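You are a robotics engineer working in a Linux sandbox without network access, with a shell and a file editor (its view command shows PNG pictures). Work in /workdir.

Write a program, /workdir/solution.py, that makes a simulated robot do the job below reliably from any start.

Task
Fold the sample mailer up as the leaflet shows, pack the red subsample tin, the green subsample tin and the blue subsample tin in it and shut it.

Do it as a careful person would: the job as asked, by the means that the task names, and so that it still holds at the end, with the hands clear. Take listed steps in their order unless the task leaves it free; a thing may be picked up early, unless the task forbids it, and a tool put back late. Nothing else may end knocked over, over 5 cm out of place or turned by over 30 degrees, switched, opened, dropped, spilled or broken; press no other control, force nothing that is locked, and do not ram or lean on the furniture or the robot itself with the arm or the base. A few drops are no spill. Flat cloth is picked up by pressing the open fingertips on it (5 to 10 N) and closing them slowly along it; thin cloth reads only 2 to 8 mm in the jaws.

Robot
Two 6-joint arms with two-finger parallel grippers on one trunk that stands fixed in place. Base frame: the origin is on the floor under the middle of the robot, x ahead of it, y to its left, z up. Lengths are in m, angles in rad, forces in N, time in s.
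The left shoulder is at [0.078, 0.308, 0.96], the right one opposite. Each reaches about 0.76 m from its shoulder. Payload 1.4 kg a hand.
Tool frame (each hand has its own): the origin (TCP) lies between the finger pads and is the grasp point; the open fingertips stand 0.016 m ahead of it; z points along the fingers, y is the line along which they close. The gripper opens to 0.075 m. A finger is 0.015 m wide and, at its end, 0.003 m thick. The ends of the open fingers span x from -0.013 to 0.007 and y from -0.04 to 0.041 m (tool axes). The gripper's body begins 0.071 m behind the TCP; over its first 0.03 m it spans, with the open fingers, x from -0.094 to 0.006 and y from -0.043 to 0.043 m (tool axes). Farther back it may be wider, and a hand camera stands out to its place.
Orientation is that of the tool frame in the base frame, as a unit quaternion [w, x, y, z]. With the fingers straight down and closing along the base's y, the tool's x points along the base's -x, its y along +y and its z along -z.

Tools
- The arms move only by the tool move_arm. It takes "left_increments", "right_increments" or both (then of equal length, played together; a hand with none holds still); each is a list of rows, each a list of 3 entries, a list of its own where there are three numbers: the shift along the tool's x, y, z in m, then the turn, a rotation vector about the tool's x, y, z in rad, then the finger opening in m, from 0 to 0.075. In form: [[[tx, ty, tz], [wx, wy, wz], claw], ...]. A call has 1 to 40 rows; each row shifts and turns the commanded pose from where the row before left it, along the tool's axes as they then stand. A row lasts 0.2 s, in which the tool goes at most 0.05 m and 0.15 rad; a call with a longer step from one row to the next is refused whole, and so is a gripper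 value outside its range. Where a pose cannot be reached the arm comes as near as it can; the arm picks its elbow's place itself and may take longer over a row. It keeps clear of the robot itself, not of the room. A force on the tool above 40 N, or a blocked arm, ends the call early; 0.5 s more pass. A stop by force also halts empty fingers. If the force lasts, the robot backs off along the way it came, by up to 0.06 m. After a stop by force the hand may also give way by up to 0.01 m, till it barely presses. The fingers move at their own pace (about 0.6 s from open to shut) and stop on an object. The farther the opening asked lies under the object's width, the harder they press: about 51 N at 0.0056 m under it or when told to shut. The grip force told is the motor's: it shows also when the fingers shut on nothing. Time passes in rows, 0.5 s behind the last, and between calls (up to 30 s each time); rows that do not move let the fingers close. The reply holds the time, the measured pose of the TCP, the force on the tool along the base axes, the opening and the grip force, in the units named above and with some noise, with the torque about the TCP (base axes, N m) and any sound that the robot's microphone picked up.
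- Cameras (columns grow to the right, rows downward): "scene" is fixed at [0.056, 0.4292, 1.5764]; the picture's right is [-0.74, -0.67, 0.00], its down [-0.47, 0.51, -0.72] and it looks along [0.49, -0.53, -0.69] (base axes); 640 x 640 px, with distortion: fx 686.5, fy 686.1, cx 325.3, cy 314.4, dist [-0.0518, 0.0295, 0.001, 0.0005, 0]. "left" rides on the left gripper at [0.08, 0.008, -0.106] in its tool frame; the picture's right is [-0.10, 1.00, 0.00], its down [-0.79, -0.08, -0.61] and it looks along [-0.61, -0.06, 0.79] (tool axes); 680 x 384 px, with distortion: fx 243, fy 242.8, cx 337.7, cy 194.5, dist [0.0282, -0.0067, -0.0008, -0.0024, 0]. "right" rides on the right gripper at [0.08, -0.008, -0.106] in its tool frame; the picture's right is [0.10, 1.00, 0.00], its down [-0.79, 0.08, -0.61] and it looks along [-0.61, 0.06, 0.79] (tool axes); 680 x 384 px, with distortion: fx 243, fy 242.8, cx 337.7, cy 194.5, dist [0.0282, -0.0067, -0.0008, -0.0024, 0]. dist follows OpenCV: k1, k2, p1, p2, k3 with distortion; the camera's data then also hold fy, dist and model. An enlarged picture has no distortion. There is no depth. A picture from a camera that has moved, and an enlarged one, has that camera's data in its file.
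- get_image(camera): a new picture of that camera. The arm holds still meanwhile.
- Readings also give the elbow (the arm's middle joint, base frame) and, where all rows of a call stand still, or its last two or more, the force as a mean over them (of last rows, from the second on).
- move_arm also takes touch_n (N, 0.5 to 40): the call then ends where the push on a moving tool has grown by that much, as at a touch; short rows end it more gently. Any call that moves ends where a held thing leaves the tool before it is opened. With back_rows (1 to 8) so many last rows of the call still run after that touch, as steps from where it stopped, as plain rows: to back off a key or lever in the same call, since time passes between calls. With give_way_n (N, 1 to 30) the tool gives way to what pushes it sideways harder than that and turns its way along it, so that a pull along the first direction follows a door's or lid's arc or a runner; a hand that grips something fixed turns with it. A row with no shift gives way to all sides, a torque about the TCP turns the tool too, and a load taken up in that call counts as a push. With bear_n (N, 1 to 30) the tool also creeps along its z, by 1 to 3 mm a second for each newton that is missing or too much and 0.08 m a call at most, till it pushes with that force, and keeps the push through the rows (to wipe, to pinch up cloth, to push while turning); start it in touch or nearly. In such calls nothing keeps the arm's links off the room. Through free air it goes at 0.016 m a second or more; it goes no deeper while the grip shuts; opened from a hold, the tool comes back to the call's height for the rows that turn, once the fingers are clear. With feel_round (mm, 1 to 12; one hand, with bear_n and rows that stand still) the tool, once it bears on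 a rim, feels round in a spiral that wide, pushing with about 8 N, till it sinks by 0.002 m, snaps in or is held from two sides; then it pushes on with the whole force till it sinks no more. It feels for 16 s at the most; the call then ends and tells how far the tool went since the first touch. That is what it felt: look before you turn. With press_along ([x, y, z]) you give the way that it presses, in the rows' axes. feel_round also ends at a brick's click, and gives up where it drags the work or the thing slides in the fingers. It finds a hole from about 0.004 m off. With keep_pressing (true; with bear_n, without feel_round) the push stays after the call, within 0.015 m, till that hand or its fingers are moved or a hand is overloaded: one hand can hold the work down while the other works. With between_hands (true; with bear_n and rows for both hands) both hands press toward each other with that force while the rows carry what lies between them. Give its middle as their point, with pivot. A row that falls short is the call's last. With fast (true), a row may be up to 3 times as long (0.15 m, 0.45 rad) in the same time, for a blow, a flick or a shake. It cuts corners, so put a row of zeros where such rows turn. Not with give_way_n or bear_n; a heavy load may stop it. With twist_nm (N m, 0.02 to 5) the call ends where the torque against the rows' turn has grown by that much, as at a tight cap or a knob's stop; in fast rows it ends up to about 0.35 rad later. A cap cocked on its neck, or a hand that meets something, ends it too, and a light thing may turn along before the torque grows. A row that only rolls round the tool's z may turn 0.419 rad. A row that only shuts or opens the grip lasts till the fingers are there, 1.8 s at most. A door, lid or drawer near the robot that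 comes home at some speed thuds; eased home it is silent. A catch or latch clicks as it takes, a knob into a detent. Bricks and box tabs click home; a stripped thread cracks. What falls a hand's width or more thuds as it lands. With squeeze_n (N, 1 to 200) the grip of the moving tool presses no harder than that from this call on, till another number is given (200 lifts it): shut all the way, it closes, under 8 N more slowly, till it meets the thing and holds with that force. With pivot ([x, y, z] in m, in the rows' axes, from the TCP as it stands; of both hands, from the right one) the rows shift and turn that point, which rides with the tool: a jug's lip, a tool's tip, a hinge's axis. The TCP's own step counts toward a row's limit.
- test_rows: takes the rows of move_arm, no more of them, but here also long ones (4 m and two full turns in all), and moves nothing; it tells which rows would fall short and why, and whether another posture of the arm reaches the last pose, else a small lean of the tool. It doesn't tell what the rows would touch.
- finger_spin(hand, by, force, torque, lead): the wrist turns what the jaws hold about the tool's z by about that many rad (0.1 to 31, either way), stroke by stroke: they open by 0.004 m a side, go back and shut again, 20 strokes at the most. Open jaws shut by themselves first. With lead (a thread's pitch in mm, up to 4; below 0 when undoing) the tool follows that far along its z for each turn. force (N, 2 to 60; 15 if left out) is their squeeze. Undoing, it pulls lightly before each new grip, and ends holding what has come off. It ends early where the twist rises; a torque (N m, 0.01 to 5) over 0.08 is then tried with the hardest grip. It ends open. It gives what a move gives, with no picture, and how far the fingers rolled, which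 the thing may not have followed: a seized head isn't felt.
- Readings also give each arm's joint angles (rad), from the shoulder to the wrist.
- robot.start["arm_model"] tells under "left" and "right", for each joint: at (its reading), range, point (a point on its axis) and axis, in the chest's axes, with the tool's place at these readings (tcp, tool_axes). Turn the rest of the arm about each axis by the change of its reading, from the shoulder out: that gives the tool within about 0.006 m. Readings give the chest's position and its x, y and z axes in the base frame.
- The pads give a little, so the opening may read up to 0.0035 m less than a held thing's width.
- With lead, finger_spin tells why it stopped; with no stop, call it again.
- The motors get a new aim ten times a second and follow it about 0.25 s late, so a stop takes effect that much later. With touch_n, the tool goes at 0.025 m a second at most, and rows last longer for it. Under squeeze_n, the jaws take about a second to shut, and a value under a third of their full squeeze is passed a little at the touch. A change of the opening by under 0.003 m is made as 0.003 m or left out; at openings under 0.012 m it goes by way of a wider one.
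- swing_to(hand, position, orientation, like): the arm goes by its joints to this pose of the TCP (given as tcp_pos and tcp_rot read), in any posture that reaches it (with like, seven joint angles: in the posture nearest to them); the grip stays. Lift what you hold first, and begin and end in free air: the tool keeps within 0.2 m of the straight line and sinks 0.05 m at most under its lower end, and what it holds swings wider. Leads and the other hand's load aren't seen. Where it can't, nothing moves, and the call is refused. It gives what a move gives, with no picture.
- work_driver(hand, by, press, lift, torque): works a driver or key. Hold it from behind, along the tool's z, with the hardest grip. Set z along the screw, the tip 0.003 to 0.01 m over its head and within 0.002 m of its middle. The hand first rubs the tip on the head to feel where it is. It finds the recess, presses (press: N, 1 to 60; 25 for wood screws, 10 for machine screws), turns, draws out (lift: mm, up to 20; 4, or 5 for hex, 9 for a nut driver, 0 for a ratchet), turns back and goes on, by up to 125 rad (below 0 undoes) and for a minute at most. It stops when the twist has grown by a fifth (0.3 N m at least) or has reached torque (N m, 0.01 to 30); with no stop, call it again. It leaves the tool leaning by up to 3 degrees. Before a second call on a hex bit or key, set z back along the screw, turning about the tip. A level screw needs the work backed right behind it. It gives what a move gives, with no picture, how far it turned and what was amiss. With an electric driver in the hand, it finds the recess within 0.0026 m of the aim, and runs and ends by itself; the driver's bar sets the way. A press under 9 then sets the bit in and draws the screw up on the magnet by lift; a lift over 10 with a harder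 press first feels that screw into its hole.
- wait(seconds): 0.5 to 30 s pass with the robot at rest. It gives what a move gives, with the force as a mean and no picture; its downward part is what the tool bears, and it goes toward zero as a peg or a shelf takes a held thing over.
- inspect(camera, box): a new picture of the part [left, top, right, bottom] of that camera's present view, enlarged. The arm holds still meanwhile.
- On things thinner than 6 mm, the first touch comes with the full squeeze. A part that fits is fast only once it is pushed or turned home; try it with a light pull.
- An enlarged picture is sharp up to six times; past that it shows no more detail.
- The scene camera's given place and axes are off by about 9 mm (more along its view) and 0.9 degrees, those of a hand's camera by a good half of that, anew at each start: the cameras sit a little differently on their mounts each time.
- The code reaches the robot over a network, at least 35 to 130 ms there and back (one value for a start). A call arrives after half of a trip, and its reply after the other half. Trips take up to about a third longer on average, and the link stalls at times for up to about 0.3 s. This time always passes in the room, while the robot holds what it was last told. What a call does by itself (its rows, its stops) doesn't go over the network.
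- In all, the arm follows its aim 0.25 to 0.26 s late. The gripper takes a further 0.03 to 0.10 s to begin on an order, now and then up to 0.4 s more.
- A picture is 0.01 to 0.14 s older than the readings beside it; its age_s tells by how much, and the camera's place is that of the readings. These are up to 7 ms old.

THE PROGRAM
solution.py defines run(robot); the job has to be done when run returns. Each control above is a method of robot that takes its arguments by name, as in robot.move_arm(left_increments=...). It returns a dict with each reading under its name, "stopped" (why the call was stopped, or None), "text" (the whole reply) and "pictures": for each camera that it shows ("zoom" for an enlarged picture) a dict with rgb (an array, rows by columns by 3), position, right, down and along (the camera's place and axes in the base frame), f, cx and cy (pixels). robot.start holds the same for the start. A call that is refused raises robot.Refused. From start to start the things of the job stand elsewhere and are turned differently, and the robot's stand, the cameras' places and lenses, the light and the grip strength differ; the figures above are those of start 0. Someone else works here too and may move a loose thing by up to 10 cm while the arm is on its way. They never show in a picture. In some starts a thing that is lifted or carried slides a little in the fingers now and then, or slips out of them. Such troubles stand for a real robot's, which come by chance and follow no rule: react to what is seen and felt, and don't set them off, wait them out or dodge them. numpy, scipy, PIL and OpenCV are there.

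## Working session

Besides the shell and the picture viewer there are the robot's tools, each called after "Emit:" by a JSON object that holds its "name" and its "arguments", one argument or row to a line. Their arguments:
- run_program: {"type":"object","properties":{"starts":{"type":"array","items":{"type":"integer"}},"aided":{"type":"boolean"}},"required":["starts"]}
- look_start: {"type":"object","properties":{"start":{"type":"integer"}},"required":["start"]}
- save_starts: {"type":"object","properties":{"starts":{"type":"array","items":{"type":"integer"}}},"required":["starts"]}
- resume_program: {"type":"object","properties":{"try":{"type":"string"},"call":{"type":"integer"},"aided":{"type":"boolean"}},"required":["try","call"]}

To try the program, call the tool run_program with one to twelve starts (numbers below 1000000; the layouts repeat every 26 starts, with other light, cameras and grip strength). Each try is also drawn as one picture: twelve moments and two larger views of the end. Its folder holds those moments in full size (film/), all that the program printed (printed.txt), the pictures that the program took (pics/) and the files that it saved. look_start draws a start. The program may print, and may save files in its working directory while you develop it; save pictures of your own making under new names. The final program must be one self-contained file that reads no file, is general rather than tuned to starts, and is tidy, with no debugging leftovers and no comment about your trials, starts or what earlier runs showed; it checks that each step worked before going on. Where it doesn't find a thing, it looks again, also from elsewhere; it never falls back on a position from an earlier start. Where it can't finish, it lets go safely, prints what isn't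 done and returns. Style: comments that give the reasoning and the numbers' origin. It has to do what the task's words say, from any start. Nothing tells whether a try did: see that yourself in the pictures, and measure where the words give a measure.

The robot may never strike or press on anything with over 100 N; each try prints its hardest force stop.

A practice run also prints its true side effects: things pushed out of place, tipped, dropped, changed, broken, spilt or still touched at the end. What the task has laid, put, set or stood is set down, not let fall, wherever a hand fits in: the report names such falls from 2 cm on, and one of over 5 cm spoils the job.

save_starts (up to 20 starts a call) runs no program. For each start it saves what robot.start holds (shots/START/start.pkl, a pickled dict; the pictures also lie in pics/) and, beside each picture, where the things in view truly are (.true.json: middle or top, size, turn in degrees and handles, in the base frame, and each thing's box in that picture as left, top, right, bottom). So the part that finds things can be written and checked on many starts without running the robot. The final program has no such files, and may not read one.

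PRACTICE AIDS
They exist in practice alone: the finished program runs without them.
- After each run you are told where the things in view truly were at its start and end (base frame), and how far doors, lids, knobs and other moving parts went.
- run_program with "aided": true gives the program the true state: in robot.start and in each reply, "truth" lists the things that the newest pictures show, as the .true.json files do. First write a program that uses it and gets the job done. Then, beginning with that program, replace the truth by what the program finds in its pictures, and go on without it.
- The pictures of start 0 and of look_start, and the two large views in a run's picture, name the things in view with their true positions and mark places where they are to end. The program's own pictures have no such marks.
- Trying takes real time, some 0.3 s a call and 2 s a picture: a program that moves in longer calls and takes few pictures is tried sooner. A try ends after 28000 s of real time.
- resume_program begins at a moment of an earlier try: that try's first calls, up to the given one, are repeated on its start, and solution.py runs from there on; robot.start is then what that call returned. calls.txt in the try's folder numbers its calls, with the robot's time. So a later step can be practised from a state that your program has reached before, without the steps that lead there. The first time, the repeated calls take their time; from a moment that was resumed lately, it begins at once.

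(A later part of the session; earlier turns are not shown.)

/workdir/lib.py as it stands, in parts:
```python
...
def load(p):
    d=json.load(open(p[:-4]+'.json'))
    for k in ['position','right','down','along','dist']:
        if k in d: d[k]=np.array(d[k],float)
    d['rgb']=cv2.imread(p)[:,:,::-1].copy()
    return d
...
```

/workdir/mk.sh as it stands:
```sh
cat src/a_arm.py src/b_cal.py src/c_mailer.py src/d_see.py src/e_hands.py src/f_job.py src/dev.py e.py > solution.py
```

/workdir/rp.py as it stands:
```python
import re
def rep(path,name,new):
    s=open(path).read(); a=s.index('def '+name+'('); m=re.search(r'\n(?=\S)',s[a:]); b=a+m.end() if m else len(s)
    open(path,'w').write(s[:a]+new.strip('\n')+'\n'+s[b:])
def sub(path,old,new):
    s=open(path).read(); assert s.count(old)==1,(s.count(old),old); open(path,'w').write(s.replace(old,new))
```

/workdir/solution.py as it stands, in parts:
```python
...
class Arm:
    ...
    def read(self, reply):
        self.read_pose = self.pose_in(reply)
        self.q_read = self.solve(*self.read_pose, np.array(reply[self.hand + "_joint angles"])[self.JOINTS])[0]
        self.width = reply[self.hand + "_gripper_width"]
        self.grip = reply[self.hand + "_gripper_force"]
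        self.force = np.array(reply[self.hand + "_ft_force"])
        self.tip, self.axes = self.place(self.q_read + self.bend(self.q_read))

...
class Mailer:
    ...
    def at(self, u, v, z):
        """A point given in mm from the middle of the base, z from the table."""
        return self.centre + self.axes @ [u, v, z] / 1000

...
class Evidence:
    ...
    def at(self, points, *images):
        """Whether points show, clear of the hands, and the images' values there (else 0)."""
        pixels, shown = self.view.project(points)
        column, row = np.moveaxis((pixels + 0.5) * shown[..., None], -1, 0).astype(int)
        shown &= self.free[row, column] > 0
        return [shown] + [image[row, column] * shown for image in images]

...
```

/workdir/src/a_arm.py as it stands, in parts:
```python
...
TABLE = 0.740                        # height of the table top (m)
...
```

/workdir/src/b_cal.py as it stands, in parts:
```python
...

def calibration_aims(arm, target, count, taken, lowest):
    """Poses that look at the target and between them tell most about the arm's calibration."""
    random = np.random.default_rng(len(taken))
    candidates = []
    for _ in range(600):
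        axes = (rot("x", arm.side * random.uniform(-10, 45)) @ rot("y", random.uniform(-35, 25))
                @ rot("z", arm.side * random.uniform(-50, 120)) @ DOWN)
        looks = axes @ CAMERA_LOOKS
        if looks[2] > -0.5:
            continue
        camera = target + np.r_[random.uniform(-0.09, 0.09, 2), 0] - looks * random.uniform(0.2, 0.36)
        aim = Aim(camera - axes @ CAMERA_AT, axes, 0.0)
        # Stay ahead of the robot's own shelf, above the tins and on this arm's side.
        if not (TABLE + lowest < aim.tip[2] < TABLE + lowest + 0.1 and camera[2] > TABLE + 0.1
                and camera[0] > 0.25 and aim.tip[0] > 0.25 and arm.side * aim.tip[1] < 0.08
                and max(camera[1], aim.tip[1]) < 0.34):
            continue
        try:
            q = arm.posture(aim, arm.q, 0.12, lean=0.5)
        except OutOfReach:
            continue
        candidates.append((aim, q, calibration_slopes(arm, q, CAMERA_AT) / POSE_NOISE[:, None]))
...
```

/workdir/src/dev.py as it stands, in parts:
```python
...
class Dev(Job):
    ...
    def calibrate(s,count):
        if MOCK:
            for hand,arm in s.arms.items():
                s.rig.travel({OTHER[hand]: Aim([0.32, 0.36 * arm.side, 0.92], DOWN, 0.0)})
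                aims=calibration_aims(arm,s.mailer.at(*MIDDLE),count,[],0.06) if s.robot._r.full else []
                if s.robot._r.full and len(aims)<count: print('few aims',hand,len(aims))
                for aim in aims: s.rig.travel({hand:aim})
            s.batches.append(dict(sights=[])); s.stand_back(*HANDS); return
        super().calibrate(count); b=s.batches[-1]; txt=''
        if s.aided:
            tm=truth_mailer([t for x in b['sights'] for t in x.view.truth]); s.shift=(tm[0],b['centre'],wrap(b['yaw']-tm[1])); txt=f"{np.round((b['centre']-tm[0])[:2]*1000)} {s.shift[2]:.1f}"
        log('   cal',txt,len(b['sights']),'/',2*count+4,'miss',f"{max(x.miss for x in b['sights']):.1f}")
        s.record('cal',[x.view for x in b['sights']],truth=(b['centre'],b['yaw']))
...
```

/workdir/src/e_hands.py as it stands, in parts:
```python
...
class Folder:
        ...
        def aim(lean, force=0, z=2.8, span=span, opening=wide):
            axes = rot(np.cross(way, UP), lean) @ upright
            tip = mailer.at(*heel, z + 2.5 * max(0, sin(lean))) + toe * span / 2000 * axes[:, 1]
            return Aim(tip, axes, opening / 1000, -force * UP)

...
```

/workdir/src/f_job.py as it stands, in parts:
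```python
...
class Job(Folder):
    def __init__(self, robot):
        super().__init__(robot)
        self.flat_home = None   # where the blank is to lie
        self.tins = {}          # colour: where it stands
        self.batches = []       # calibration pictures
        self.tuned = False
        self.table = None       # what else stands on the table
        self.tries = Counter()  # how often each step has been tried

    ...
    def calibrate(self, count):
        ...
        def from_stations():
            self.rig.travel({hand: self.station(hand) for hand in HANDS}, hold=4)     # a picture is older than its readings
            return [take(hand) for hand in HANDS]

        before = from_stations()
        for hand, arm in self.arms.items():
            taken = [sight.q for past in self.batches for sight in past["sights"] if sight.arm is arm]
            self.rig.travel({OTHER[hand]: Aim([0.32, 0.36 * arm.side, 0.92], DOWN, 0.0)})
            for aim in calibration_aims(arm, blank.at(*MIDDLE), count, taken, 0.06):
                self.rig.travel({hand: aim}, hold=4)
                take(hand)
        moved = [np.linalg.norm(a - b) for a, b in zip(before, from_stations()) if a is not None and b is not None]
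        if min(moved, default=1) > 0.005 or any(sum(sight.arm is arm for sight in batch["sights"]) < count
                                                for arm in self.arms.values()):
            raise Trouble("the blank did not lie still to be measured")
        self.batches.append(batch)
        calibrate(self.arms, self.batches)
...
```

View /workdir/v/m.png

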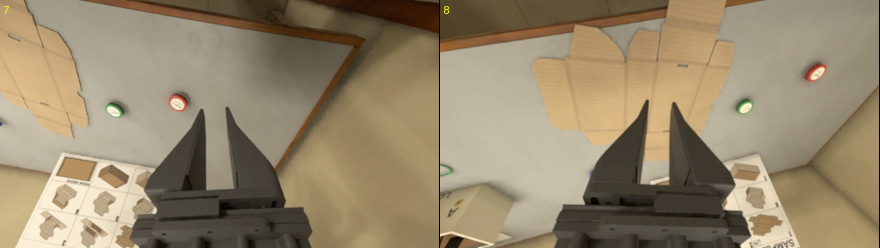

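```bash
cd /workdir && cat > aims.py <<'E'
import sys,pickle,json,numpy as np
G={}; exec(open('solution.py').read(),G)
for n in range(26):
    st=pickle.load(open(f'shots/{n}/start.pkl','rb')); t=json.load(open(f'shots/{n}/pics/000_scene.true.json'))['things']
    c,yaw,_=G['truth_mailer'](t); m=G['Mailer'](c,yaw); out=[]
    for h in('left','right'):
        A=G['Arm'](st,h); aims=G['calibration_aims'](A,m.at(*G['MIDDLE']),60,[],0.06); out.append(len(aims))
    print(n,np.round(m.at(*G['MIDDLE'])[:2],2),round(yaw),out)
E
python3 aims.py
```

```text
0 [ 0.52 -0.14] -88 [48, 60]
1 [0.5  0.11] -122 [60, 60]
2 [ 0.45 -0.14] -103 [52, 60]
3 [ 0.51 -0.08] -98 [60, 60]
4 [ 0.42 -0.06] -80 [60, 60]
5 [ 0.46 -0.15] -98 [45, 60]
6 [0.47 0.04] -91 [60, 60]
7 [ 0.48 -0.23] -79 [16, 60]
8 [ 0.52 -0.13] -122 [54, 60]
9 [ 0.44 -0.22] 59 [25, 60]
10 [ 0.47 -0.1 ] -7 [60, 60]
11 [ 0.49 -0.06] -104 [60, 60]
12 [ 0.43 -0.15] -122 [52, 60]
13 [ 0.41 -0.21] -136 [27, 60]
14 [ 0.46 -0.04] -94 [60, 60]
15 [ 0.47 -0.05] -97 [60, 60]
16 [ 0.45 -0.27] 165 [4, 60]
17 [0.51 0.02] -93 [60, 60]
18 [ 0.44 -0.07] 98 [60, 60]
19 [ 0.46 -0.21] 171 [26, 60]
20 [ 0.45 -0.08] 50 [60, 60]
21 [ 0.5  -0.05] -97 [60, 60]
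22 [ 0.41 -0.08] -100 [60, 60]
23 [ 0.39 -0.12] -89 [60, 60]
24 [ 0.49 -0.16] -75 [42, 60]
25 [ 0.5  -0.08] -99 [60, 60]
```

```bash
cd /workdir && python3 - <<'E'
from rp import sub
sub('src/b_cal.py','''def calibration_aims(arm, target, count, taken, lowest):
    """Poses that look at the target and between them tell most about the arm's calibration."""
    random = np.random.default_rng(len(taken))
    candidates = []
''','''def calibration_aims(arm, target, count, taken, random):
    """Poses that look at the target and between them tell most about the arm's calibration."""
    # The lens is wide enough to show a target far over on the other side without facing it.
    target = np.array([target[0], arm.side * min(arm.side * target[1], 0.16), target[2]])
    candidates = []
''')
sub('src/b_cal.py','TABLE + lowest < aim.tip[2] < TABLE + lowest + 0.1 and','TABLE + 0.06 < aim.tip[2] < TABLE + 0.16 and')
sub('src/f_job.py','count, taken, 0.06):','count, taken, self.random):')
sub('src/f_job.py','''        self.tuned = False
''','''        self.tuned = False
        self.random = np.random.default_rng(0)      # for the poses from which they are taken
''')
sub('src/dev.py','count,[],0.06)','count,[],s.random)')
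E
sed -i 's/,60,\[\],0.06)/,60,[],np.random.default_rng(0))/' aims.py; sh mk.sh; python3 aims.py | awk '{print $1,$(NF-1),$NF}' | tr '\n' ' '; echo; awk '$1>=380 || /^ /' runs/132_start70/log.txt | sed -n '/raise the left side/,$p' | head -50 | cut -c1-200
```

```text
0 [48, 60] 1 [60, 60] 2 [52, 60] 3 [60, 60] 4 [60, 60] 5 [45, 60] 6 [60, 60] 7 [43, 60] 8 [54, 60] 9 [46, 60] 10 [60, 60] 11 [60, 60] 12 [52, 60] 13 [46, 60] 14 [60, 60] 15 [60, 60] 16 [43, 60] 17 [60, 60] 18 [60, 60] 19 [42, 60] 20 [60, 60] 21 [60, 60] 22 [60, 60] 23 [60, 60] 24 [44, 60] 25 [60, 60] 
438 raise the left side wall
   457 M7,-2,1 low=48 lwt=3 liw=13   
457 roll the left inner wall down till it clicks
   475 M7,-2,1 low=92 lwt=89 liw=44 lfe!89 lbe!89  
  STOP 480 row 1 (left hand): the held thing left the to
   490 M6,-3,2 low=51 lwt=59 liw=51 liw!59  
490 roll the left inner wall down till it clicks
   508 M8,-4,1 low=69 lwt=72 liw=45 lwt!51 liw!66 lbe!89  
   513 M6,-3,1 bw=91 low=51 lwt=62 liw=48 liw!59  
513 roll the left inner wall down till it clicks
   536 M8,-3,1 low=69 lwt=64 liw=53 liw!76 lwt!42 lfe!114 lbe!88  
   541 M7,-2,1 low=51 lwt=50 liw=50 liw!59  
541 roll the left inner wall down till it clicks
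   572 M8,-2,0 low=70 lwt=66 liw=52 lwt!43 liw!75 lfe!112  
   577 M7,-1,0 low=51 lwt=48 liw=49 liw!59  
577 roll the left inner wall down till it clicks
   611 M9,-1,-0 low=81 lwt=54 liw=61 lwt!34 liw!82 lfe!128  
   625 M8,1,-1 lbe=83 low=51 lwt=32 liw=62   
625 roll the left inner wall down till it clicks
   651 M8,2,-1 low=85 lwt=58 liw=65 lfe!109 lwt!21 liw!102  
   665 M8,1,-1 low=51 lwt=35 liw=64   
665 roll the left inner wall down till it clicks
   689 M8,2,-1 low=82 lwt=48 liw=70 lwt!17 liw!101 lfe!117  
   703 M8,3,-1 low=51 lwt=33 liw=64   
703 roll the left inner wall down till it clicks
   728 M8,3,-1 low=84 lwt=55 liw=63 lwt!17 liw!102 lfe!117  
  STOP 730 row 2 (left hand): the held thing left the to
   743 M7,4,-1 low=51 lwt=32 liw=67   
743 roll the left inner wall down till it clicks
   763 M7,4,-1 lfe=85 low=81 lwt=53 liw=66 lwt!14 liw!104 lfe!116  
   777 M7,4,-0 low=51 lwt=31 liw=66   
777 roll the left inner wall down till it clicks
   797 M7,4,-0 low=83 lwt=50 liw=69 lwt!15 liw!104 lfe!112  
  STOP 799 row 1 (left hand): the held thing left the to
   812 M7,4,0 low=51 lwt=37 liw=62   
GIVEN UP cannot roll the left inner wall down till it clicks
MB 187 calls 812 pics 146 time 1287 real 1325
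```

```bash
cd /workdir && cat src/a_arm.py | sed -n 150,396p
```

```text
                stuck = (q <= low) & (step < 0) | (q >= high) & (step > 0)
                if not stuck.any():
                    break
                jacobian[:, stuck] = 0
            if np.abs(step).max() < 3e-5:
                break
            q = np.clip(q + step * min(1, 0.3 / np.abs(step).max()), low, high)
        return q, np.linalg.norm(error[:3]), math.degrees(np.linalg.norm(error[3:]) / 0.02)

    def bend(self, q):
        """True minus read joint angles: zeros, backlash, and flex under weight and push."""
        tcp, axes, jacobian, points = self.chain(q)
        centres = np.array([points[1], points[1:3].mean(0), points[2:4].mean(0), points[4], points[5],
                            tcp + axes @ [-0.035, 0, -0.09]])
        mass = np.array([0, 1.2, 1.0, 0.4, 0.4, 0.7])       # rough link masses (kg)
        moment = np.cumsum((mass[:, None] * centres)[::-1], 0)[::-1] - np.cumsum(mass[::-1])[::-1, None] * points
        weight = (np.cross(moment, -9.81 * UP) * jacobian[3:].T).sum(1)
        return self.cal[:6] + BACKLASH * self.lead + FLEX * (weight - self.load)

    def place(self, q_true):
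        """True fingertip point and tool axes for true joint angles."""
        tcp, axes, _, _ = self.chain(q_true)
        tilt = turn(self.cal[15:])
        return tilt @ (tcp + TIP * axes[:, 2] - self.foot) + self.foot + self.cal[12:15], tilt @ axes

    def posture(self, aim, q, margin=0.04, lean=12):
        """Read joint angles that truly bring the hand to an aim, if need be leaning by so many degrees."""
        back = turn(-self.cal[15:])
        axes = back @ aim.axes
        tcp = back @ (aim.tip - self.foot - self.cal[12:15]) + self.foot - TIP * axes[:, 2]
        low, high = self.low + margin, self.high - margin
        low[2] = 0.41 + margin      # near a straight elbow the motors read their own friction as a force stop
        high[3] -= 0.045            # and there the arm model's 6 mm of error make this much at the wrist
        bend = self.bend(q)
        q, miss, self.leant = self.solve(tcp, axes, q + bend, (low + bend, high + bend))
        if miss > 0.0015 or self.leant > lean:
            raise OutOfReach(f"the {self.hand} hand cannot reach {np.round(aim.tip, 3)}")
        return q - self.bend(q)

    def reaches(self, aims, margin=0.06, elbow=0.0):
        """Whether the hand gets to all aims with the elbow bent by so much. Under 0.8 rad it steers badly."""
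        q = self.q
        for aim in aims:
            try:
                q = self.posture(aim, q, margin, lean=0.5)
            except OutOfReach:
                return False
            if q[2] < elbow:
                return False
        return True

    def leaning_back(self, point, lean):
        """Tool axes over a point, the camera toward the shoulder and the hand leaning that way."""
        return rot("z", math.degrees(math.atan2(*(point - self.foot)[1::-1]))) @ rot("y", -lean) @ DOWN

    def pose_in(self, reply):
        w, x, y, z = reply[self.hand + "_tcp_rot"]
        return np.array(reply[self.hand + "_tcp_pos"]), Rotation.from_quat([x, y, z, w]).as_matrix()

    def read(self, reply):
        self.read_pose = self.pose_in(reply)
        self.q_read = self.solve(*self.read_pose, np.array(reply[self.hand + "_joint angles"])[self.JOINTS])[0]
        self.width = reply[self.hand + "_gripper_width"]
        self.grip = reply[self.hand + "_gripper_force"]
        self.force = np.array(reply[self.hand + "_ft_force"])
        self.tip, self.axes = self.place(self.q_read + self.bend(self.q_read))

    def rest_here(self, opening):
        """Take the present pose as command and aim, as the robot does after a stop."""
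        self.command, self.q = self.read_pose, self.q_read.copy()
        self.aim = Aim(self.tip, self.axes, opening)

    def command_for(self, aim):
        """The pose to command so that the soft joints come to rest at the aim.

        Each joint is led by its play in the direction in which it moves, and
        by the deflection that the wanted push takes.
        """
        q = self.posture(aim, self.q)
        _, axes, jacobian, points = self.chain(q)
        self.lead = np.clip(self.lead + (q - self.q) * 8 / PLAY, -1, 1)
        self.load = jacobian.T @ np.r_[aim.push, np.cross(TIP * axes[:, 2], aim.push)] + self.extra
        self.load *= min(1, 0.135 / max(np.abs(self.load / GAIN).max(), 1e-9))     # more lag reads as a blocked arm
        self.q, self.aim = q, aim
        self.play = PLAY.copy()     # the shoulder's friction grows with the reach
        self.play[1] += 0.058 * (np.linalg.norm((points[5] - points[1])[:2]) - 0.35)
        return self.chain(q + self.lead * self.play - self.sag + self.load / GAIN)[:2]

    def effort(self, torques):
        """The force at the fingertips that joint torques stand for (N)."""
        return np.linalg.lstsq(self.chain(self.q)[2].T, torques, rcond=1e-3)[0][:3]

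    def learn(self, most):
        """Lean on harder by what the hand lags, up to a force of most newtons."""
        self.extra = self.extra + 0.8 * GAIN * (self.q - self.q_read)
        self.extra *= min(1, most / max(np.linalg.norm(self.effort(self.extra)), 1e-6))

    def nudge(self):
        """A command that takes the joints that stuck short of the aim the rest of the way."""
        error = self.q - self.q_read
        way = np.sign(error)
        centre = self.q - self.sag + self.load / GAIN
        now = self.solve(*self.command, self.q)[0]
        held = way * (now - centre + error)
        new = np.where(np.abs(error) > np.r_[1, 1, 1, 3, 3, 5] * 1e-3,
                       centre + way * np.maximum(0.9 * self.play, held), now)
        self.lead = np.clip((new - centre) / self.play, -1, 1)
        return self.chain(new)[:2]


class Rig:
    """Moves both arms through aims given in true coordinates."""

    def __init__(self, robot):
        self.robot = robot
        self.arms = {hand: Arm(robot.start, hand) for hand in HANDS}
        self.clicks = 0

    def send(self, poses, **options):
        """Play commanded poses (per hand a list of TCP, axes, opening). Returns why it stopped, or None."""
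        rows, ends = {hand: [] for hand in poses}, {hand: [] for hand in poses}
        now = {hand: self.arms[hand].command for hand in poses}
        for step in zip(*poses.values()):
            step = dict(zip(poses, step))
            spin = {hand: rotvec(now[hand][1].T @ step[hand][1]) for hand in poses}
            parts = max(math.ceil(max(np.linalg.norm(step[hand][0] - now[hand][0]) / 0.049,
                                      np.linalg.norm(spin[hand]) / 0.148, 1)) for hand in poses)
            for hand, (tcp, _, opening) in step.items():
                shift = (tcp - now[hand][0]) / parts
                for _ in range(parts):
                    at, axes = now[hand]
                    rows[hand].append([(axes.T @ shift).tolist(), (spin[hand] / parts).tolist(),
                                       float(np.clip(opening, 0, 0.075))])
                    now[hand] = at + shift, axes @ turn(spin[hand] / parts)
                    ends[hand].append(now[hand])
        for first in range(0, len(next(iter(rows.values()))), 40):
            reply = self.robot.move_arm(**{hand + "_increments": rows[hand][first:first + 40] for hand in rows},
                                        **options)
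            for hand in rows:
                self.arms[hand].command = ends[hand][first:first + 40][-1]
            for arm in self.arms.values():
                arm.read(reply)
            self.clicks += str(reply.get("heard")).count("click")
            if any("out of reach" in key for key in reply):
                for arm in self.arms.values():
                    arm.rest_here(arm.aim.opening)
                raise Trouble("an arm fell short of its way")
            if reply["stopped"]:
                # Any stop makes both arms let up, so the one that only held on has to bear down again.
                holding = {hand: arm.aim for hand, arm in self.arms.items() if hand not in rows and arm.aim.push.any()}
                for arm in self.arms.values():
                    arm.rest_here(arm.aim.opening)
                if "left the tool" not in reply["stopped"]:
                    raise Trouble(reply["stopped"])
                if holding:
                    self.move(holding)
                return reply["stopped"]
        return None

    def move(self, paths, step=0.03, swing=0.12, hold=0, leaning=False, **options):
        """Go through each hand's aims in straight lines, the hands in step."""
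        paths = {hand: path if isinstance(path, list) else [path] for hand, path in paths.items()}
        before = {hand: dict(vars(self.arms[hand])) for hand in paths}
        poses, length = {hand: [] for hand in paths}, max(map(len, paths.values()))
        try:
            for i in range(length):
                legs = {hand: (self.arms[hand].aim, path[min(i, len(path) - 1)]) for hand, path in paths.items()}
                count = max(math.ceil(max(np.linalg.norm(b.tip - a.tip) / step,
                                          np.linalg.norm(rotvec(a.axes.T @ b.axes)) / swing,
                                          np.linalg.norm(b.push - a.push) / 2.5, 1) - 1e-6) for a, b in legs.values())
                marks = list(range(1, count + 1))
                if i == length - 1 and any(np.linalg.norm(b.tip - a.tip) > 0.013 * count for a, b in legs.values()):
                    marks[-1:] = count - 0.4, count - 0.1, count    # stopped abruptly, the arm overshoots and sticks there
                for hand, (a, b) in legs.items():
                    for k in marks:
                        aim = a.toward(b, k / count)
                        if not leaning:
                            self.arms[hand].extra = before[hand]["extra"] * (1 - k / count) * (i == 0)
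                        poses[hand].append(self.arms[hand].command_for(aim) + (aim.opening,))
        except OutOfReach:
            for hand in paths:
                vars(self.arms[hand]).update(before[hand])
            raise
        return self.send({hand: path + path[-1:] * hold for hand, path in poses.items()}, **options)

    def follow(self, hand, path, most=6.0, within=0.006, **options):
        """Keep a hand to a path against an uncertain load: sideways it gives 8 mm for each newton."""
        arm = self.arms[hand]
        for aim in path:
            for _ in range(3):
                stop = self.move({hand: aim}, leaning=True, **options)
                if stop:
                    return stop
                miss = np.linalg.norm(arm.tip - aim.tip)
                arm.learn(most)
                if miss < within:
                    break
        return None

    def crank(self, hand, path, first, last, lead=10.0, most=4.0, **options):
        """Swing a flap along path(angle), never aiming more than lead degrees ahead of the hand.

        A soft arm that aims far ahead cuts the corner and slips off the flap.
        Returns the angle that the hand has got to.
        """
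        arm = self.arms[hand]
        angles = np.arange(first, last + lead, 2.0)
        tips = np.array([path(angle).tip for angle in angles])
        now, stalled = first, 0
        while now < last - 3 and stalled < 5:
            if self.move({hand: path(min(now + lead, last))}, step=0.008, leaning=True, **options):
                break
            arm.learn(most)
            reached = angles[np.linalg.norm(tips - arm.tip, axis=1).argmin()]
            now, stalled = max(now, reached), 0 if reached > now else stalled + 1
        return now

    def travel(self, goals, hold=0):
        """Go to far aims through free air, joint by joint, which never runs into a joint's end."""
        paths = {}
        ends = {hand: self.arms[hand].posture(goal, self.arms[hand].q) for hand, goal in goals.items()}
        count = max(math.ceil(np.abs((ends[hand] - self.arms[hand].q) / [0.1, 0.1, 0.12, 0.13, 0.12, 0.12]).max())
                    for hand in goals)
        for hand, goal in goals.items():
            arm = self.arms[hand]
            between = [arm.q + (ends[hand] - arm.q) * k / count for k in range(1, count)]
            paths[hand] = [Aim(*arm.place(q + arm.bend(q)), goal.opening) for q in between] + [goal]
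        starts = {hand: self.arms[hand].q for hand in goals}
        if not self.move(paths, step=0.1, swing=0.3, hold=hold):
            for hand, start in starts.items():      # no two arms sag alike: learn it from the joints that moved
                arm = self.arms[hand]
                arm.sag = arm.sag + 0.2 * np.clip(arm.q_read - arm.q, -0.03, 0.03) * (np.abs(arm.q - start) > 0.02)

    def jaws(self, hand, opening, rows=3, **options):
        """Work the fingers and leave the arm's command as it is."""
        arm = self.arms[hand]
        arm.aim = arm.aim.but(opening=opening)
        return self.send({hand: [arm.command + (opening,)] * rows}, **options)

    def settle(self, *hands):
        """Take up what friction has left of the way to the aim, to about a millimetre."""
        for _ in range(2):
            arms = [self.arms[hand] for hand in hands]
            poses = {arm.hand: [arm.nudge() + (arm.aim.opening,)] for arm in arms
                     if np.linalg.norm(arm.tip - arm.aim.tip) > 0.001}
            if poses:
                self.send(poses)
```

```bash
cd /workdir && for r in 128_start37 132_start85 125_start54; do echo == $r; grep -A6 'roll the' runs/$r/log.txt | cut -c1-160 | grep -v '^--' | head -24; done; sed -n 474,490p runs/132_start70/calls.txt; python3 - <<'E'
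import pickle,numpy as np
M=pickle.load(open('/workdir/runs/132_start70/moves.pkl','rb'))
for m in M:
    if 470<=m['call']<=488: print(m['call'],m['h'][0],m['by'],np.round(m['tip']*1000),np.round(m['F']),m['stop'] and m['stop'][:200])
E
grep -l "left the to" runs/1[23]*/log.txt | wc -l; grep -B1 "left the to" runs/12[5-9]*/log.txt runs/13*/log.txt | cut -c1-150 | tail -40
```

```text
== 128_start37
413 roll the left inner wall down till it clicks
   436 M7,-2,0 low=91 lwt=85 liw=54 lbe!89  
  KEY 445 the left forearm leant on something, up to 5 N 
   450 M8,-2,0 low=89 lwt=94 liw=48 liw!100  
450 roll the left inner wall down till it clicks
  SOUND 459 click
   461 M9,-2,0 low=90 lwt=87 liw=64 lfe!89 liw!98 lbe!89  
   475 M8,-2,1 bw=89 lfe=89 lbe=89 low=89 lwt=81 liw=98 liw!87  
475 raise the right side wall
   481 M5,3,1    
   492 M-4,-2,0 fw=88   
510 roll the right inner wall down till it clicks
   541 M-3,-1,0 row=84 rwt=75 riw=57 rwt!63 riw!70  
  SOUND 548 click
   553 M-2,-1,1 rfe=89 rbe=89 row=90 rwt=70 riw=98   
553 open the lid wide
   562 M-2,-1,1 l=-17 rwt=84   
562 pack the red tin
== 132_start85
392 roll the left inner wall down till it clicks
   414 M8,0,0 low=90 lwt=85 liw=52 lwt!98 liw!39  
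  STOP 418 row 1 (left hand): the held thing left the to
  SOUND 421 click
   426 M6,-2,1 lfe=88 lbe=111 low=89 lwt=83 liw=95   
426 raise the right side wall
   432 M7,-1,0 lbe=90 lwt=88   
462 roll the right inner wall down till it clicks
   476 M1,-10,-0 row=92 rwt=82 riw=57 rwt!99 riw!40  
  STOP 481 row 1 (right hand): the held thing left the t
   491 M2,-11,-1 row=90 rwt=72 riw=67 riw!100  
491 roll the right inner wall down till it clicks
   502 M0,-13,-0 rbe=82 row=91 rwt=84 riw=61 riw!99 rbe!89  
  SOUND 503 click
   514 M0,-12,-0 rfe=88 rbe=89 row=89 rwt=79 riw=89   
514 open the lid wide
   523 M0,-13,-0 l=-22 rwt=88   
523 press the left wall's top flat
== 125_start54
411 roll the left inner wall down till it clicks
   424 M7,3,0 lfe=84 low=91 lwt=85 liw=50 lwt!97 liw!36  
  STOP 429 row 1 (left hand): the held thing left the to
  SOUND 432 click
   437 M7,1,1 lfe=90 lbe=90 low=90 lwt=84 liw=96   
437 raise the right side wall
   443 M7,2,0    
471 roll the right inner wall down till it clicks
   484 M-0,1,-1 row=85 rwt=75 riw=56 rfe!89 ag0.77 
   498 M-0,0,-1 row=51 rwt=56 riw=49 riw!59  
498 roll the right inner wall down till it clicks
   514 M-0,-0,-1 row=84 rwt=73 riw=59 riw!91 rwt!42  
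  SOUND 521 click
   526 M0,-0,-1 bw=90 rfe=90 rbe=90 row=90 rwt=84 riw=96   
526 open the lid wide
   536 M1,1,-1 l=-20   
536 pack the red tin
474 831.7 s inspect
475 831.8 s inspect
476 838.0 s move_arm
477 839.0 s move_arm
478 840.1 s move_arm
479 841.6 s move_arm
480 842.9 s move_arm
481 845.1 s move_arm
482 847.0 s move_arm
483 849.0 s move_arm
484 850.7 s move_arm
485 851.9 s move_arm
486 853.7 s move_arm
487 856.6 s move_arm
488 858.8 s move_arm
489 858.9 s inspect
490 859.0 s inspect
470 l ['roll_side', 'crank'] [ 1. -2.  1.] [-1. -1.  6.] None
471 l ['roll_side', 'crank'] [ 1. -2.  1.] [ 0. -1.  5.] None
472 l ['roll_side', 'crank'] [ 1. -6.  2.] [-3.  3.  4.] None
473 l ['roll_side', 'crank'] [ 1. -4.  1.] [-3.  1.  3.] None
476 l ['roll_side', 'latch'] [-0. -3.  2.] [ 3. -3.  0.] None
477 l ['roll_side', 'latch'] [-0. -3.  2.] [ 3. -4.  0.] None
478 l ['roll_side', 'latch'] [-0. -3. -8.] [-1. -0. -9.] None
481 r ['settle', 'send'] [-4. -0. -3.] [ 1. -3. 23.] None
481 l ['latch', 'settle'] [0. 0. 0.] [ 2. -1.  1.] None
482 l ['roll_side', 'latch'] [-2. -1.  3.] [-2.  0. 10.] None
483 l ['roll_side', 'latch'] [-1. -4.  4.] [-2.  6. 12.] None
484 l ['roll_side', 'latch'] [-1. -4.  5.] [-3.  5. 12.] None
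485 l ['roll_side', 'latch'] [-0. -4.  5.] [-2.  6. 13.] None
486 l ['<lambda>', 'roll_side'] [-6. -1. -9.] [ 3. -6. -2.] None
487 l ['<lambda>', 'roll_side'] [ 0. -2. -2.] [ 4. -4.  0.] None
488 l ['stand_back', 'travel'] [-2. -2. -1.] [-0. -1. -3.] None
16
runs/125_start43/log.txt-   461 M7,-3,1 low=89 lwt=82 liw=56 lwt!90 liw!47 lbe!89  
runs/125_start43/log.txt:  STOP 466 row 1 (left hand): the held thing left the to
--
runs/125_start54/log.txt-   424 M7,3,0 lfe=84 low=91 lwt=85 liw=50 lwt!97 liw!36  
runs/125_start54/log.txt:  STOP 429 row 1 (left hand): the held thing left the to
--
runs/125_start59/log.txt-   510 M7,-0,0 low=90 lwt=85 liw=54 lwt!94 liw!45 lbe!89  
runs/125_start59/log.txt:  STOP 515 row 1 (left hand): the held thing left the to
--
runs/125_start62/log.txt-   447 M6,-3,0 low=90 lwt=86 liw=57 lwt!98 liw!45 lbe!89  
runs/125_start62/log.txt:  STOP 451 row 1 (left hand): the held thing left the to
--
runs/125_start64/log.txt-   432 M10,1,0 low=92 lwt=88 liw=56 lbe!90  
runs/125_start64/log.txt:  STOP 435 row 3 (left hand): the held thing left the to
--
runs/128_start40/log.txt-   grip 0.91 tin2 tip0,0 w40.7
runs/128_start40/log.txt:  STOP 53 row 6 (left hand): the held thing left the to
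--
runs/128_start47/log.txt-   435 M7,-1,1 low=91 lwt=84 liw=55 lwt!98 liw!40 lbe!89  
runs/128_start47/log.txt:  STOP 439 row 1 (left hand): the held thing left the to
--
runs/132_start50/log.txt-   413 M6,-2,1 low=89 lwt=83 liw=54   
runs/132_start50/log.txt:  STOP 417 row 1 (left hand): the held thing left the to
--
runs/132_start51/log.txt-   419 M4,-4,1 low=92 lwt=91 liw=57 liw!50 lbe!90  
runs/132_start51/log.txt:  STOP 423 row 1 (left hand): the held thing left the to
--
runs/132_start70/log.txt-   475 M7,-2,1 low=92 lwt=89 liw=44 lfe!89 lbe!89  
runs/132_start70/log.txt:  STOP 480 row 1 (left hand): the held thing left the to
--
runs/132_start70/log.txt-   728 M8,3,-1 low=84 lwt=55 liw=63 lwt!17 liw!102 lfe!117  
runs/132_start70/log.txt:  STOP 730 row 2 (left hand): the held thing left the to
--
runs/132_start70/log.txt-   797 M7,4,-0 low=83 lwt=50 liw=69 lwt!15 liw!104 lfe!112  
runs/132_start70/log.txt:  STOP 799 row 1 (left hand): the held thing left the to
--
runs/132_start85/log.txt-   414 M8,0,0 low=90 lwt=85 liw=52 lwt!98 liw!39  
runs/132_start85/log.txt:  STOP 418 row 1 (left hand): the held thing left the to
```

```bash
cd /workdir && cat > lat.py <<'E'
import pickle,numpy as np,glob,re,sys
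for d in sorted(glob.glob('runs/12[5-9]_*')+glob.glob('runs/1[3-9]?_*')):
    if len(sys.argv)>1 and int(d.split('/')[1].split('_')[0])<int(sys.argv[1]): continue
    try: M=pickle.load(open(d+'/moves.pkl','rb'))
    except Exception: continue
    log=open(d+'/log.txt').read(); clicks=[int(x) for x in re.findall(r'SOUND (\d+) click',log)]
    groups=[]
    for m in M:
        if 'latch' in m['by'] and m['by'][-1]=='latch':
            if groups and m['call']-groups[-1][-1]['call']<5: groups[-1].append(m)
            else: groups.append([m])
    for g in groups[:4]:
        c=[i for i,m in enumerate(g) if m['call'] in clicks]; before=re.findall(rf'\n   {g[0]["call"]-1} M(.*)',log)
        print(d[5:].replace('start',''),g[0]['h'][0],'n',len(g),'click',c,' '.join(str(np.round(m['tip']*1000).astype(int)).replace(' ',',').replace(',,',',').replace('[,','[') for m in (g[0],g[3],g[-1])),before[0][:34] if before else '')
E
python3 lat.py | cut -c1-120
```

```text
125_43 l n 7 click [] [1,-2,2] [-2,0,1] [0,-3,2] 7,-3,1 low=89 lwt=82 liw=56 lwt!90
125_43 l n 7 click [] [0,0,-6] [1,0,0] [3,-2,0] 7,-5,1 low=91 lwt=87 liw=63 liw!99
125_43 l n 7 click [] [0,1,-3] [0,1,0] [2,-2,0] 8,-6,1 low=90 lwt=89 liw=71 liw!90
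125_43 l n 7 click [] [1,1,-2] [1,0,0] [3,-1,0] 9,-6,1 low=90 lwt=89 liw=64 llw=-5
125_54 l n 5 click [4] [0,-3,3] [-3,0,4] [-2,-1,5] 7,3,0 lfe=84 low=91 lwt=85 liw=50 
125_54 r n 7 click [] [-2,4,1] [-2,1,-1] [0,1,0] -0,1,-1 row=85 rwt=75 riw=56 rfe!8
125_54 r n 5 click [4] [1,0,-1] [-3,0,0] [-1,2,1] -0,-0,-1 row=84 rwt=73 riw=59 riw!
125_55 l n 5 click [4] [0,-4,1] [-2,-1,1] [0,-2,3] 7,1,0 low=89 lwt=82 liw=59   
125_55 r n 7 click [6] [-1,2,2] [-3,0,1] [0,1,2] -4,1,1 row=89 rwt=85 riw=60 rwt!96
125_58 l n 5 click [4] [-3,-2,2] [-3,-2,1] [-2,-3,2] 5,1,0 low=90 lwt=81 liw=55 lbe!89 
125_58 r n 5 click [4] [2,-2,3] [-1,-1,0] [0,1,-1] -3,3,0 row=82 rwt=75 riw=56 rwt!59
125_59 l n 5 click [4] [3,-4,3] [-3,1,1] [-2,-3,1] 7,-0,0 low=90 lwt=85 liw=54 lwt!94
125_59 r n 5 click [4] [4,5,1] [-1,3,-2] [1,4,-1] -2,-9,-0 rfe=85 row=88 rwt=76 riw=
125_62 l n 6 click [5] [1,-5,2] [-2,-2,-3] [-1,-3,-3] 6,-3,0 low=90 lwt=86 liw=57 lwt!98
125_62 r n 5 click [4] [1,5,-1] [-2,2,-9] [-3,3,-7] -6,-5,0 row=87 rwt=74 riw=55   
125_64 l n 5 click [4] [0,-3,1] [0,1,-6] [0,-1,-6] 10,1,0 low=92 lwt=88 liw=56 lbe!90
125_64 r n 5 click [4] [-2,4,-1] [-4,1,-5] [-4,2,-4] -1,-8,-1 row=86 rwt=76 riw=52  ag0
125_72 l n 5 click [4] [-3,1,1] [-4,1,-1] [-3,-1,0] 6,-3,-0 low=88 lwt=83 liw=59 liw!6
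125_72 r n 5 click [4] [-1,0,1] [-3,0,0] [-2,1,1] -4,-3,-0 row=86 rwt=78 riw=62 rwt!
128_31 l n 6 click [5] [-5,0,-2] [-3,0,1] [-2,-3,1] 8,2,0 low=89 lwt=85 liw=68 lwt!70 
128_31 r n 5 click [4] [-1,1,2] [-2,2,2] [0,3,2] -1,-6,1 rfe=84 row=85 rwt=75 riw=5
128_34 l n 5 click [4] [-3,0,1] [-3,0,-1] [-3,-3,0] 9,-0,-0 low=88 lwt=78 liw=55 liw!6
128_34 r n 5 click [4] [2,3,2] [-2,-1,-4] [-1,0,-4] -0,-0,-1 row=85 rwt=81 riw=60 rfe!
128_37 l n 7 click [] [-1,-5,2] [-3,-4,3] [-2,-5,5] 7,-2,0 low=91 lwt=85 liw=54 lbe!89
128_37 l n 7 click [] [1,-2,0] [0,-2,1] [1,-4,3] 9,-2,0 low=90 lwt=87 liw=64 lfe!89
128_37 r n 5 click [4] [2,0,2] [-2,-1,-1] [0,1,-1] -3,-1,0 row=84 rwt=75 riw=57 rwt!6
128_40 l n 5 click [4] [0,0,2] [-2,1,0] [-1,-2,1] 7,9,-0 low=88 lwt=85 liw=57 lbe!89
128_40 r n 5 click [4] [2,0,2] [0,1,4] [2,2,5] -8,-5,-0 row=85 rwt=83 riw=59 rwt!
128_41 l n 5 click [4] [-1,1,0] [-3,1,1] [-2,-2,1] 1,2,0 low=88 lwt=85 liw=59 lwt!72 
128_41 r n 5 click [4] [4,2,3] [0,2,2] [3,3,4] -8,-4,0 row=85 rwt=80 riw=60 rwt!6
128_44 l n 5 click [4] [-2,-3,1] [-3,-1,0] [-2,-3,0] 4,0,0 low=91 lwt=86 liw=58 lbe!89 
128_44 r n 7 click [] [0,4,2] [-1,3,-2] [2,3,0] -4,-4,0 row=90 rwt=85 riw=61 rwt!9
128_45 l n 7 click [6] [-2,-3,0] [-4,-1,1] [-2,-3,3] 4,0,0 low=92 lwt=89 liw=56 lbe!89 
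128_45 r n 7 click [6] [0,4,1] [-3,2,1] [1,2,2] -3,-4,1 row=87 rwt=76 riw=54 riw!4
128_47 l n 5 click [4] [-1,-3,2] [-3,1,-5] [-4,-1,-5] 7,-1,1 low=91 lwt=84 liw=55 lwt!98
128_47 r n 5 click [4] [2,2,1] [-3,2,0] [-1,5,0] -4,-6,1 rfe=82 row=91 rwt=78 riw=6
128_48 l n 5 click [4] [-3,-3,1] [-3,-3,1] [-2,-4,4] 7,-2,0 low=89 lwt=82 liw=57 liw!65
128_48 r n 5 click [4] [1,0,1] [-2,0,0] [0,1,0] -4,-2,1 row=84 rwt=73 riw=59 rwt!6
128_49 l n 5 click [4] [-1,-3,0] [1,-2,2] [2,-2,3] 3,6,0 low=92 lwt=84 liw=52 lbe!89 
128_49 r n 7 click [6] [-1,4,2] [-3,2,2] [1,2,3] -3,4,1 row=86 rwt=72 riw=57 rwt!79
132_50 l n 5 click [4] [0,-3,3] [-2,0,-5] [-2,-2,-4] 6,-2,1 low=89 lwt=83 liw=54   
132_50 r n 7 click [6] [2,4,0] [-2,2,3] [2,3,3] -6,-4,1 row=91 rwt=82 riw=53 rwt!9
132_51 l n 7 click [6] [0,-5,3] [-4,-3,-1] [-2,-4,0] 4,-4,1 low=92 lwt=91 liw=57 liw!50
132_51 r n 5 click [4] [-1,4,1] [-3,1,-1] [-2,4,-2] -4,-7,1 rfe=85 row=92 rwt=83 riw=5
132_70 l n 7 click [] [0,-3,2] [-2,-1,3] [0,-4,5] 7,-2,1 low=92 lwt=89 liw=44 lfe!89
132_70 l n 7 click [] [0,-10,19] [2,-7,8] [5,-2,0] 9,-1,-0 low=81 lwt=54 liw=61 lwt!3
132_70 l n 7 click [] [-5,1,-4] [-5,1,-1] [-5,-1,0] 8,2,-1 low=85 lwt=58 liw=65 lfe!10
132_70 l n 7 click [] [-2,-10,14] [1,0,4] [2,-3,5] 8,2,-1 low=82 lwt=48 liw=70 lwt!17
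132_78 l n 5 click [4] [-4,-2,2] [-3,-2,0] [-2,-4,0] 3,3,0 lfe=83 low=90 lwt=80 liw=51 
132_78 r n 5 click [4] [0,5,2] [-2,2,0] [0,4,2] -3,-1,0 row=87 rwt=74 riw=58   
132_81 l n 5 click [4] [2,-3,3] [-4,0,-2] [-3,-1,-1] 6,-4,0 low=92 lwt=80 liw=52 lwt!88
132_81 r n 5 click [4] [-1,2,3] [-3,-1,-6] [-3,1,-5] -8,-1,2 row=90 rwt=81 riw=58 rwt!9
132_85 l n 5 click [4] [1,-5,2] [-3,0,0] [-2,-3,0] 8,0,0 low=90 lwt=85 liw=52 lwt!98 
132_85 r n 7 click [] [2,5,1] [-2,3,6] [1,5,6] 1,-10,-0 row=92 rwt=82 riw=57 rwt!
132_85 r n 5 click [0] [2,2,-1] [3,1,0] [4,4,1] 0,-13,-0 rbe=82 row=91 rwt=84 riw=
132_91 l n 5 click [4] [-2,0,2] [-3,1,0] [-2,-3,1] 5,1,0 low=89 lwt=83 liw=57 lwt!74 
132_91 r n 7 click [6] [1,4,2] [1,2,3] [3,3,5] -4,-8,0 row=85 rwt=73 riw=54 rwt!8
132_95 l n 5 click [4] [1,-2,4] [-2,-1,0] [-1,-4,1] 5,-3,0 lfe=85 low=89 lwt=82 liw=61
132_95 r n 5 click [4] [0,0,3] [-2,0,1] [-1,3,0] -6,-1,1 rfe=84 row=89 rwt=78 riw=6
132_98 l n 5 click [4] [-2,-2,3] [-3,-2,1] [-2,-4,2] 8,7,-0 lfe=84 low=88 lwt=79 liw=54
132_98 r n 5 click [4] [-2,4,1] [-2,1,-5] [0,2,-3] -1,6,0 row=86 rwt=77 riw=58  ag0.7
```

```bash
cd /workdir && sed -n '/pack the red/,$p' runs/132_start51/log.txt | cut -c1-220 | head -90; head -20 runs/132_start51/log.txt | cut -c1-150
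```

```text
534 pack the red tin
   grip L6 tip0,0 w40.8
   546 M-2,-1,0    
   560 M-3,-2,0    
   no red 563 0.16
   tins(9) r[ 1 -1] g[-1  1] b[-3  0] @[1 2]
569 pack the green tin
   grip L18 tip3,-5 w41.0
   584 M-1,-2,0    
   598 M-3,-2,0    
   no red 601 0.11
   tins(9) r[0 0] g[ 2 -1] b[ 1 -1] @[1 2] @[-44   2]
607 pack the blue tin
   grip L18 tip-0,3 w40.5
   622 M-3,-2,0    
  FAR 632 right hand out of reach, approached as far as the arm can row 1 (row 1: the arm can't take that pose from this posture; short by 0.0 m and 0.087 rad)
  TROUBLE 632 an arm fell short of its way pack/set_in/jaws/send
   638 M8,-7,-1    
   no red 641 0.16
   no blue 644 0.52
   tins(7) r[-4 -8] g[ -4 -10] b[-183  263] @[-1  3] @[-45   3] @[44  6]
645 crease the right wing
   657 M-6,-7,1 fw=89   
   670 M-6,-8,0 l=-14 rlw=54   
670 fold the right wing in
   696 M-7,-6,1 l=-14 rlw=50   
696 fold the right wing in
   719 M-8,-6,1 l=-14 rlw=92   
719 crease the left wing
   725 M-7,-3,0    
   738 M-9,-13,1 fw=93  !-1,-6 ag0.75 WIDE
   753 M-9,-13,2 l=-14 llw=54  !-1,-8 ag0.79 WIDE
753 fold the left wing in
   765 M-9,-11,1 l=-14 llw=100  !-2,-6 ag0.80 
765 fold the tuck flap
   777 M-9,-10,1 l=-13 tf=54  !-2,-5 ag0.79 
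777 crease the lid
   783 M-9,-4,2    
   797 M-8,-21,-2 bw=92 l=47 tf=56   
797 put the tuck flap inside the front wall
   818 M-2,-113,4 l=31 tf=94   
818 put the tuck flap inside the front wall
  SOUND 833 thud, thud, thud
   838 M-134,-186,6 bw=84 l=84 tf=94  !-108,-168 t88 ag0.75 WIDE
838 press the lid shut
  FAR 843 right hand out of reach, approached as far as the arm can row 3 (row 3: the arm would meet the robot's body; short by 0.009 m and 0.035 rad)
  TROUBLE 843 an arm fell short of its way press_lid/_logged/move/send
   851 M-133,-180,6 bw=89 llw=96  !-107,-162 t88 ag0.61 WIDE
851 press the lid shut
  FAR 856 right hand out of reach, approached as far as the arm can row 8 (row 8: the arm would meet the robot's body; short by 0.01 m and 0.035 rad)
  TROUBLE 856 an arm fell short of its way press_lid/_logged/move/send
   864 M-139,-176,6 bw=95 l=6 tf=180 rlw=0 llw=-0  !-113,-159 t88 ag0.77 WIDE
864 crease the lid
  FAR 872 right hand out of reach, approached as far as the arm can row 7 (row 7: the arm would meet the robot's body; short by 0.008 m and 0.0 rad)
  TROUBLE 872 an arm fell short of its way crease_lid/crank/_logged/move/send
   880 M-135,-172,6 tf=187  !-110,-154 t88 ag0.75 WIDE
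880 crease the lid
  FAR 887 right hand out of reach, approached as far as the arm can row 3 (row 3: the arm would meet the robot's body; short by 0.008 m and 0.017 rad)
  TROUBLE 887 an arm fell short of its way crease_lid/crank/_logged/move/send
   895 M-229,-181,6 l=1 tf=181 llw=5  !-203,-173 t88 ag0.75 WIDE
895 crease the lid
  FAR 898 right hand out of reach, approached as far as the arm can row 1 (row 1: the arm would meet the other arm; short by 0.027 m and 0.052 rad)
  TROUBLE 898 an arm fell short of its way crease_lid/_settled/settle/send
  KEY 899 the right forearm leant on something, up to 4 N 
   906 M-150,-173,6   !-125,-158 t88 ag0.71 WIDE
906 crease the lid
  FAR 913 right hand out of reach, approached as far as the arm can row 9 (row 9: the arm would meet the robot's body; short by 0.005 m and 0.0 rad)
  TROUBLE 913 an arm fell short of its way crease_lid/crank/_logged/move/send
   919 M-138,-173,6   !-113,-156 t88 ag0.79 
919 crease the lid
  FAR 926 right hand out of reach, approached as far as the arm can row 8 (row 8: the arm would meet the robot's body; short by 0.008 m and 0.0 rad)
  TROUBLE 926 an arm fell short of its way crease_lid/crank/_logged/move/send
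   934 M-227,-181,6 l=6  !-201,-174 t88 ag0.66 WIDE
934 crease the lid
  FAR 936 right hand out of reach, approached as far as the arm can row 9 (row 9: the arm would meet the other arm; short by 0.004 m and 0.0 rad)
  TROUBLE 936 an arm fell short of its way crease_lid/_logged/move/send
  KEY 937 the right forearm leant on something, up to 4 N 
   942 M-231,-187,6 llw=0  !-204,-180 t88 ag0.74 
942 crease the lid
  KEY 944 the right forearm leant on something, up to 4 N 
  FAR 945 right hand out of reach, approached as far as the arm can row 1 (row 1: the arm would meet the other arm; short by 0.036 m and 0.105 rad)
  KEY 945 the right forearm leant on something, up to 5 N 
  TROUBLE 945 an arm fell short of its way crease_lid/_settled/settle/send
  KEY 946 the right forearm leant on something, up to 5 N 
   953 M-199,-178,6 l=12  !-173,-168 t88 ag0.67 WIDE
953 crease the lid
  FAR 955 right hand out of reach, approached as far as the arm can row 6 (row 6: the arm would meet the other arm; short by 0.012 m and 0.0 rad)
  TROUBLE 955 an arm fell short of its way crease_lid/_logged/move/send
   961 M-201,-178,6 bw=90  !-176,-168 t88 ag0.74 
961 crease the lid
0 find the mailer and the tins
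   cal [-17.  -2.] -0.4 12 / 12 miss 5.2
   no red 33 0.16
   no green 35 0.57
   tins(8) r[0.41 0.2 ] g[0.49 0.22] b[ 0.59 -0.34]
   edge 0.320 near 0 blank [ 0.44 -0.08] -99
37 put the red tin aside
   grip L6 tip1,-1 w40.8
   no red 57 0.14
   tins(5) r[-1  2]
58 put the green tin aside
   grip L18 tip-3,1 w40.6
   tins(4) g[-4  2]
78 slide the blank within reach
   85 M3,-1,-0    
85 calibrate the arms
   cal [-16.  -0.] -0.2 15 / 16 miss 4.1
   no red 120 0.18
   tins(6) r[0 0] g[ 1 -1] b[0 0]
123 crease the left side flap
```

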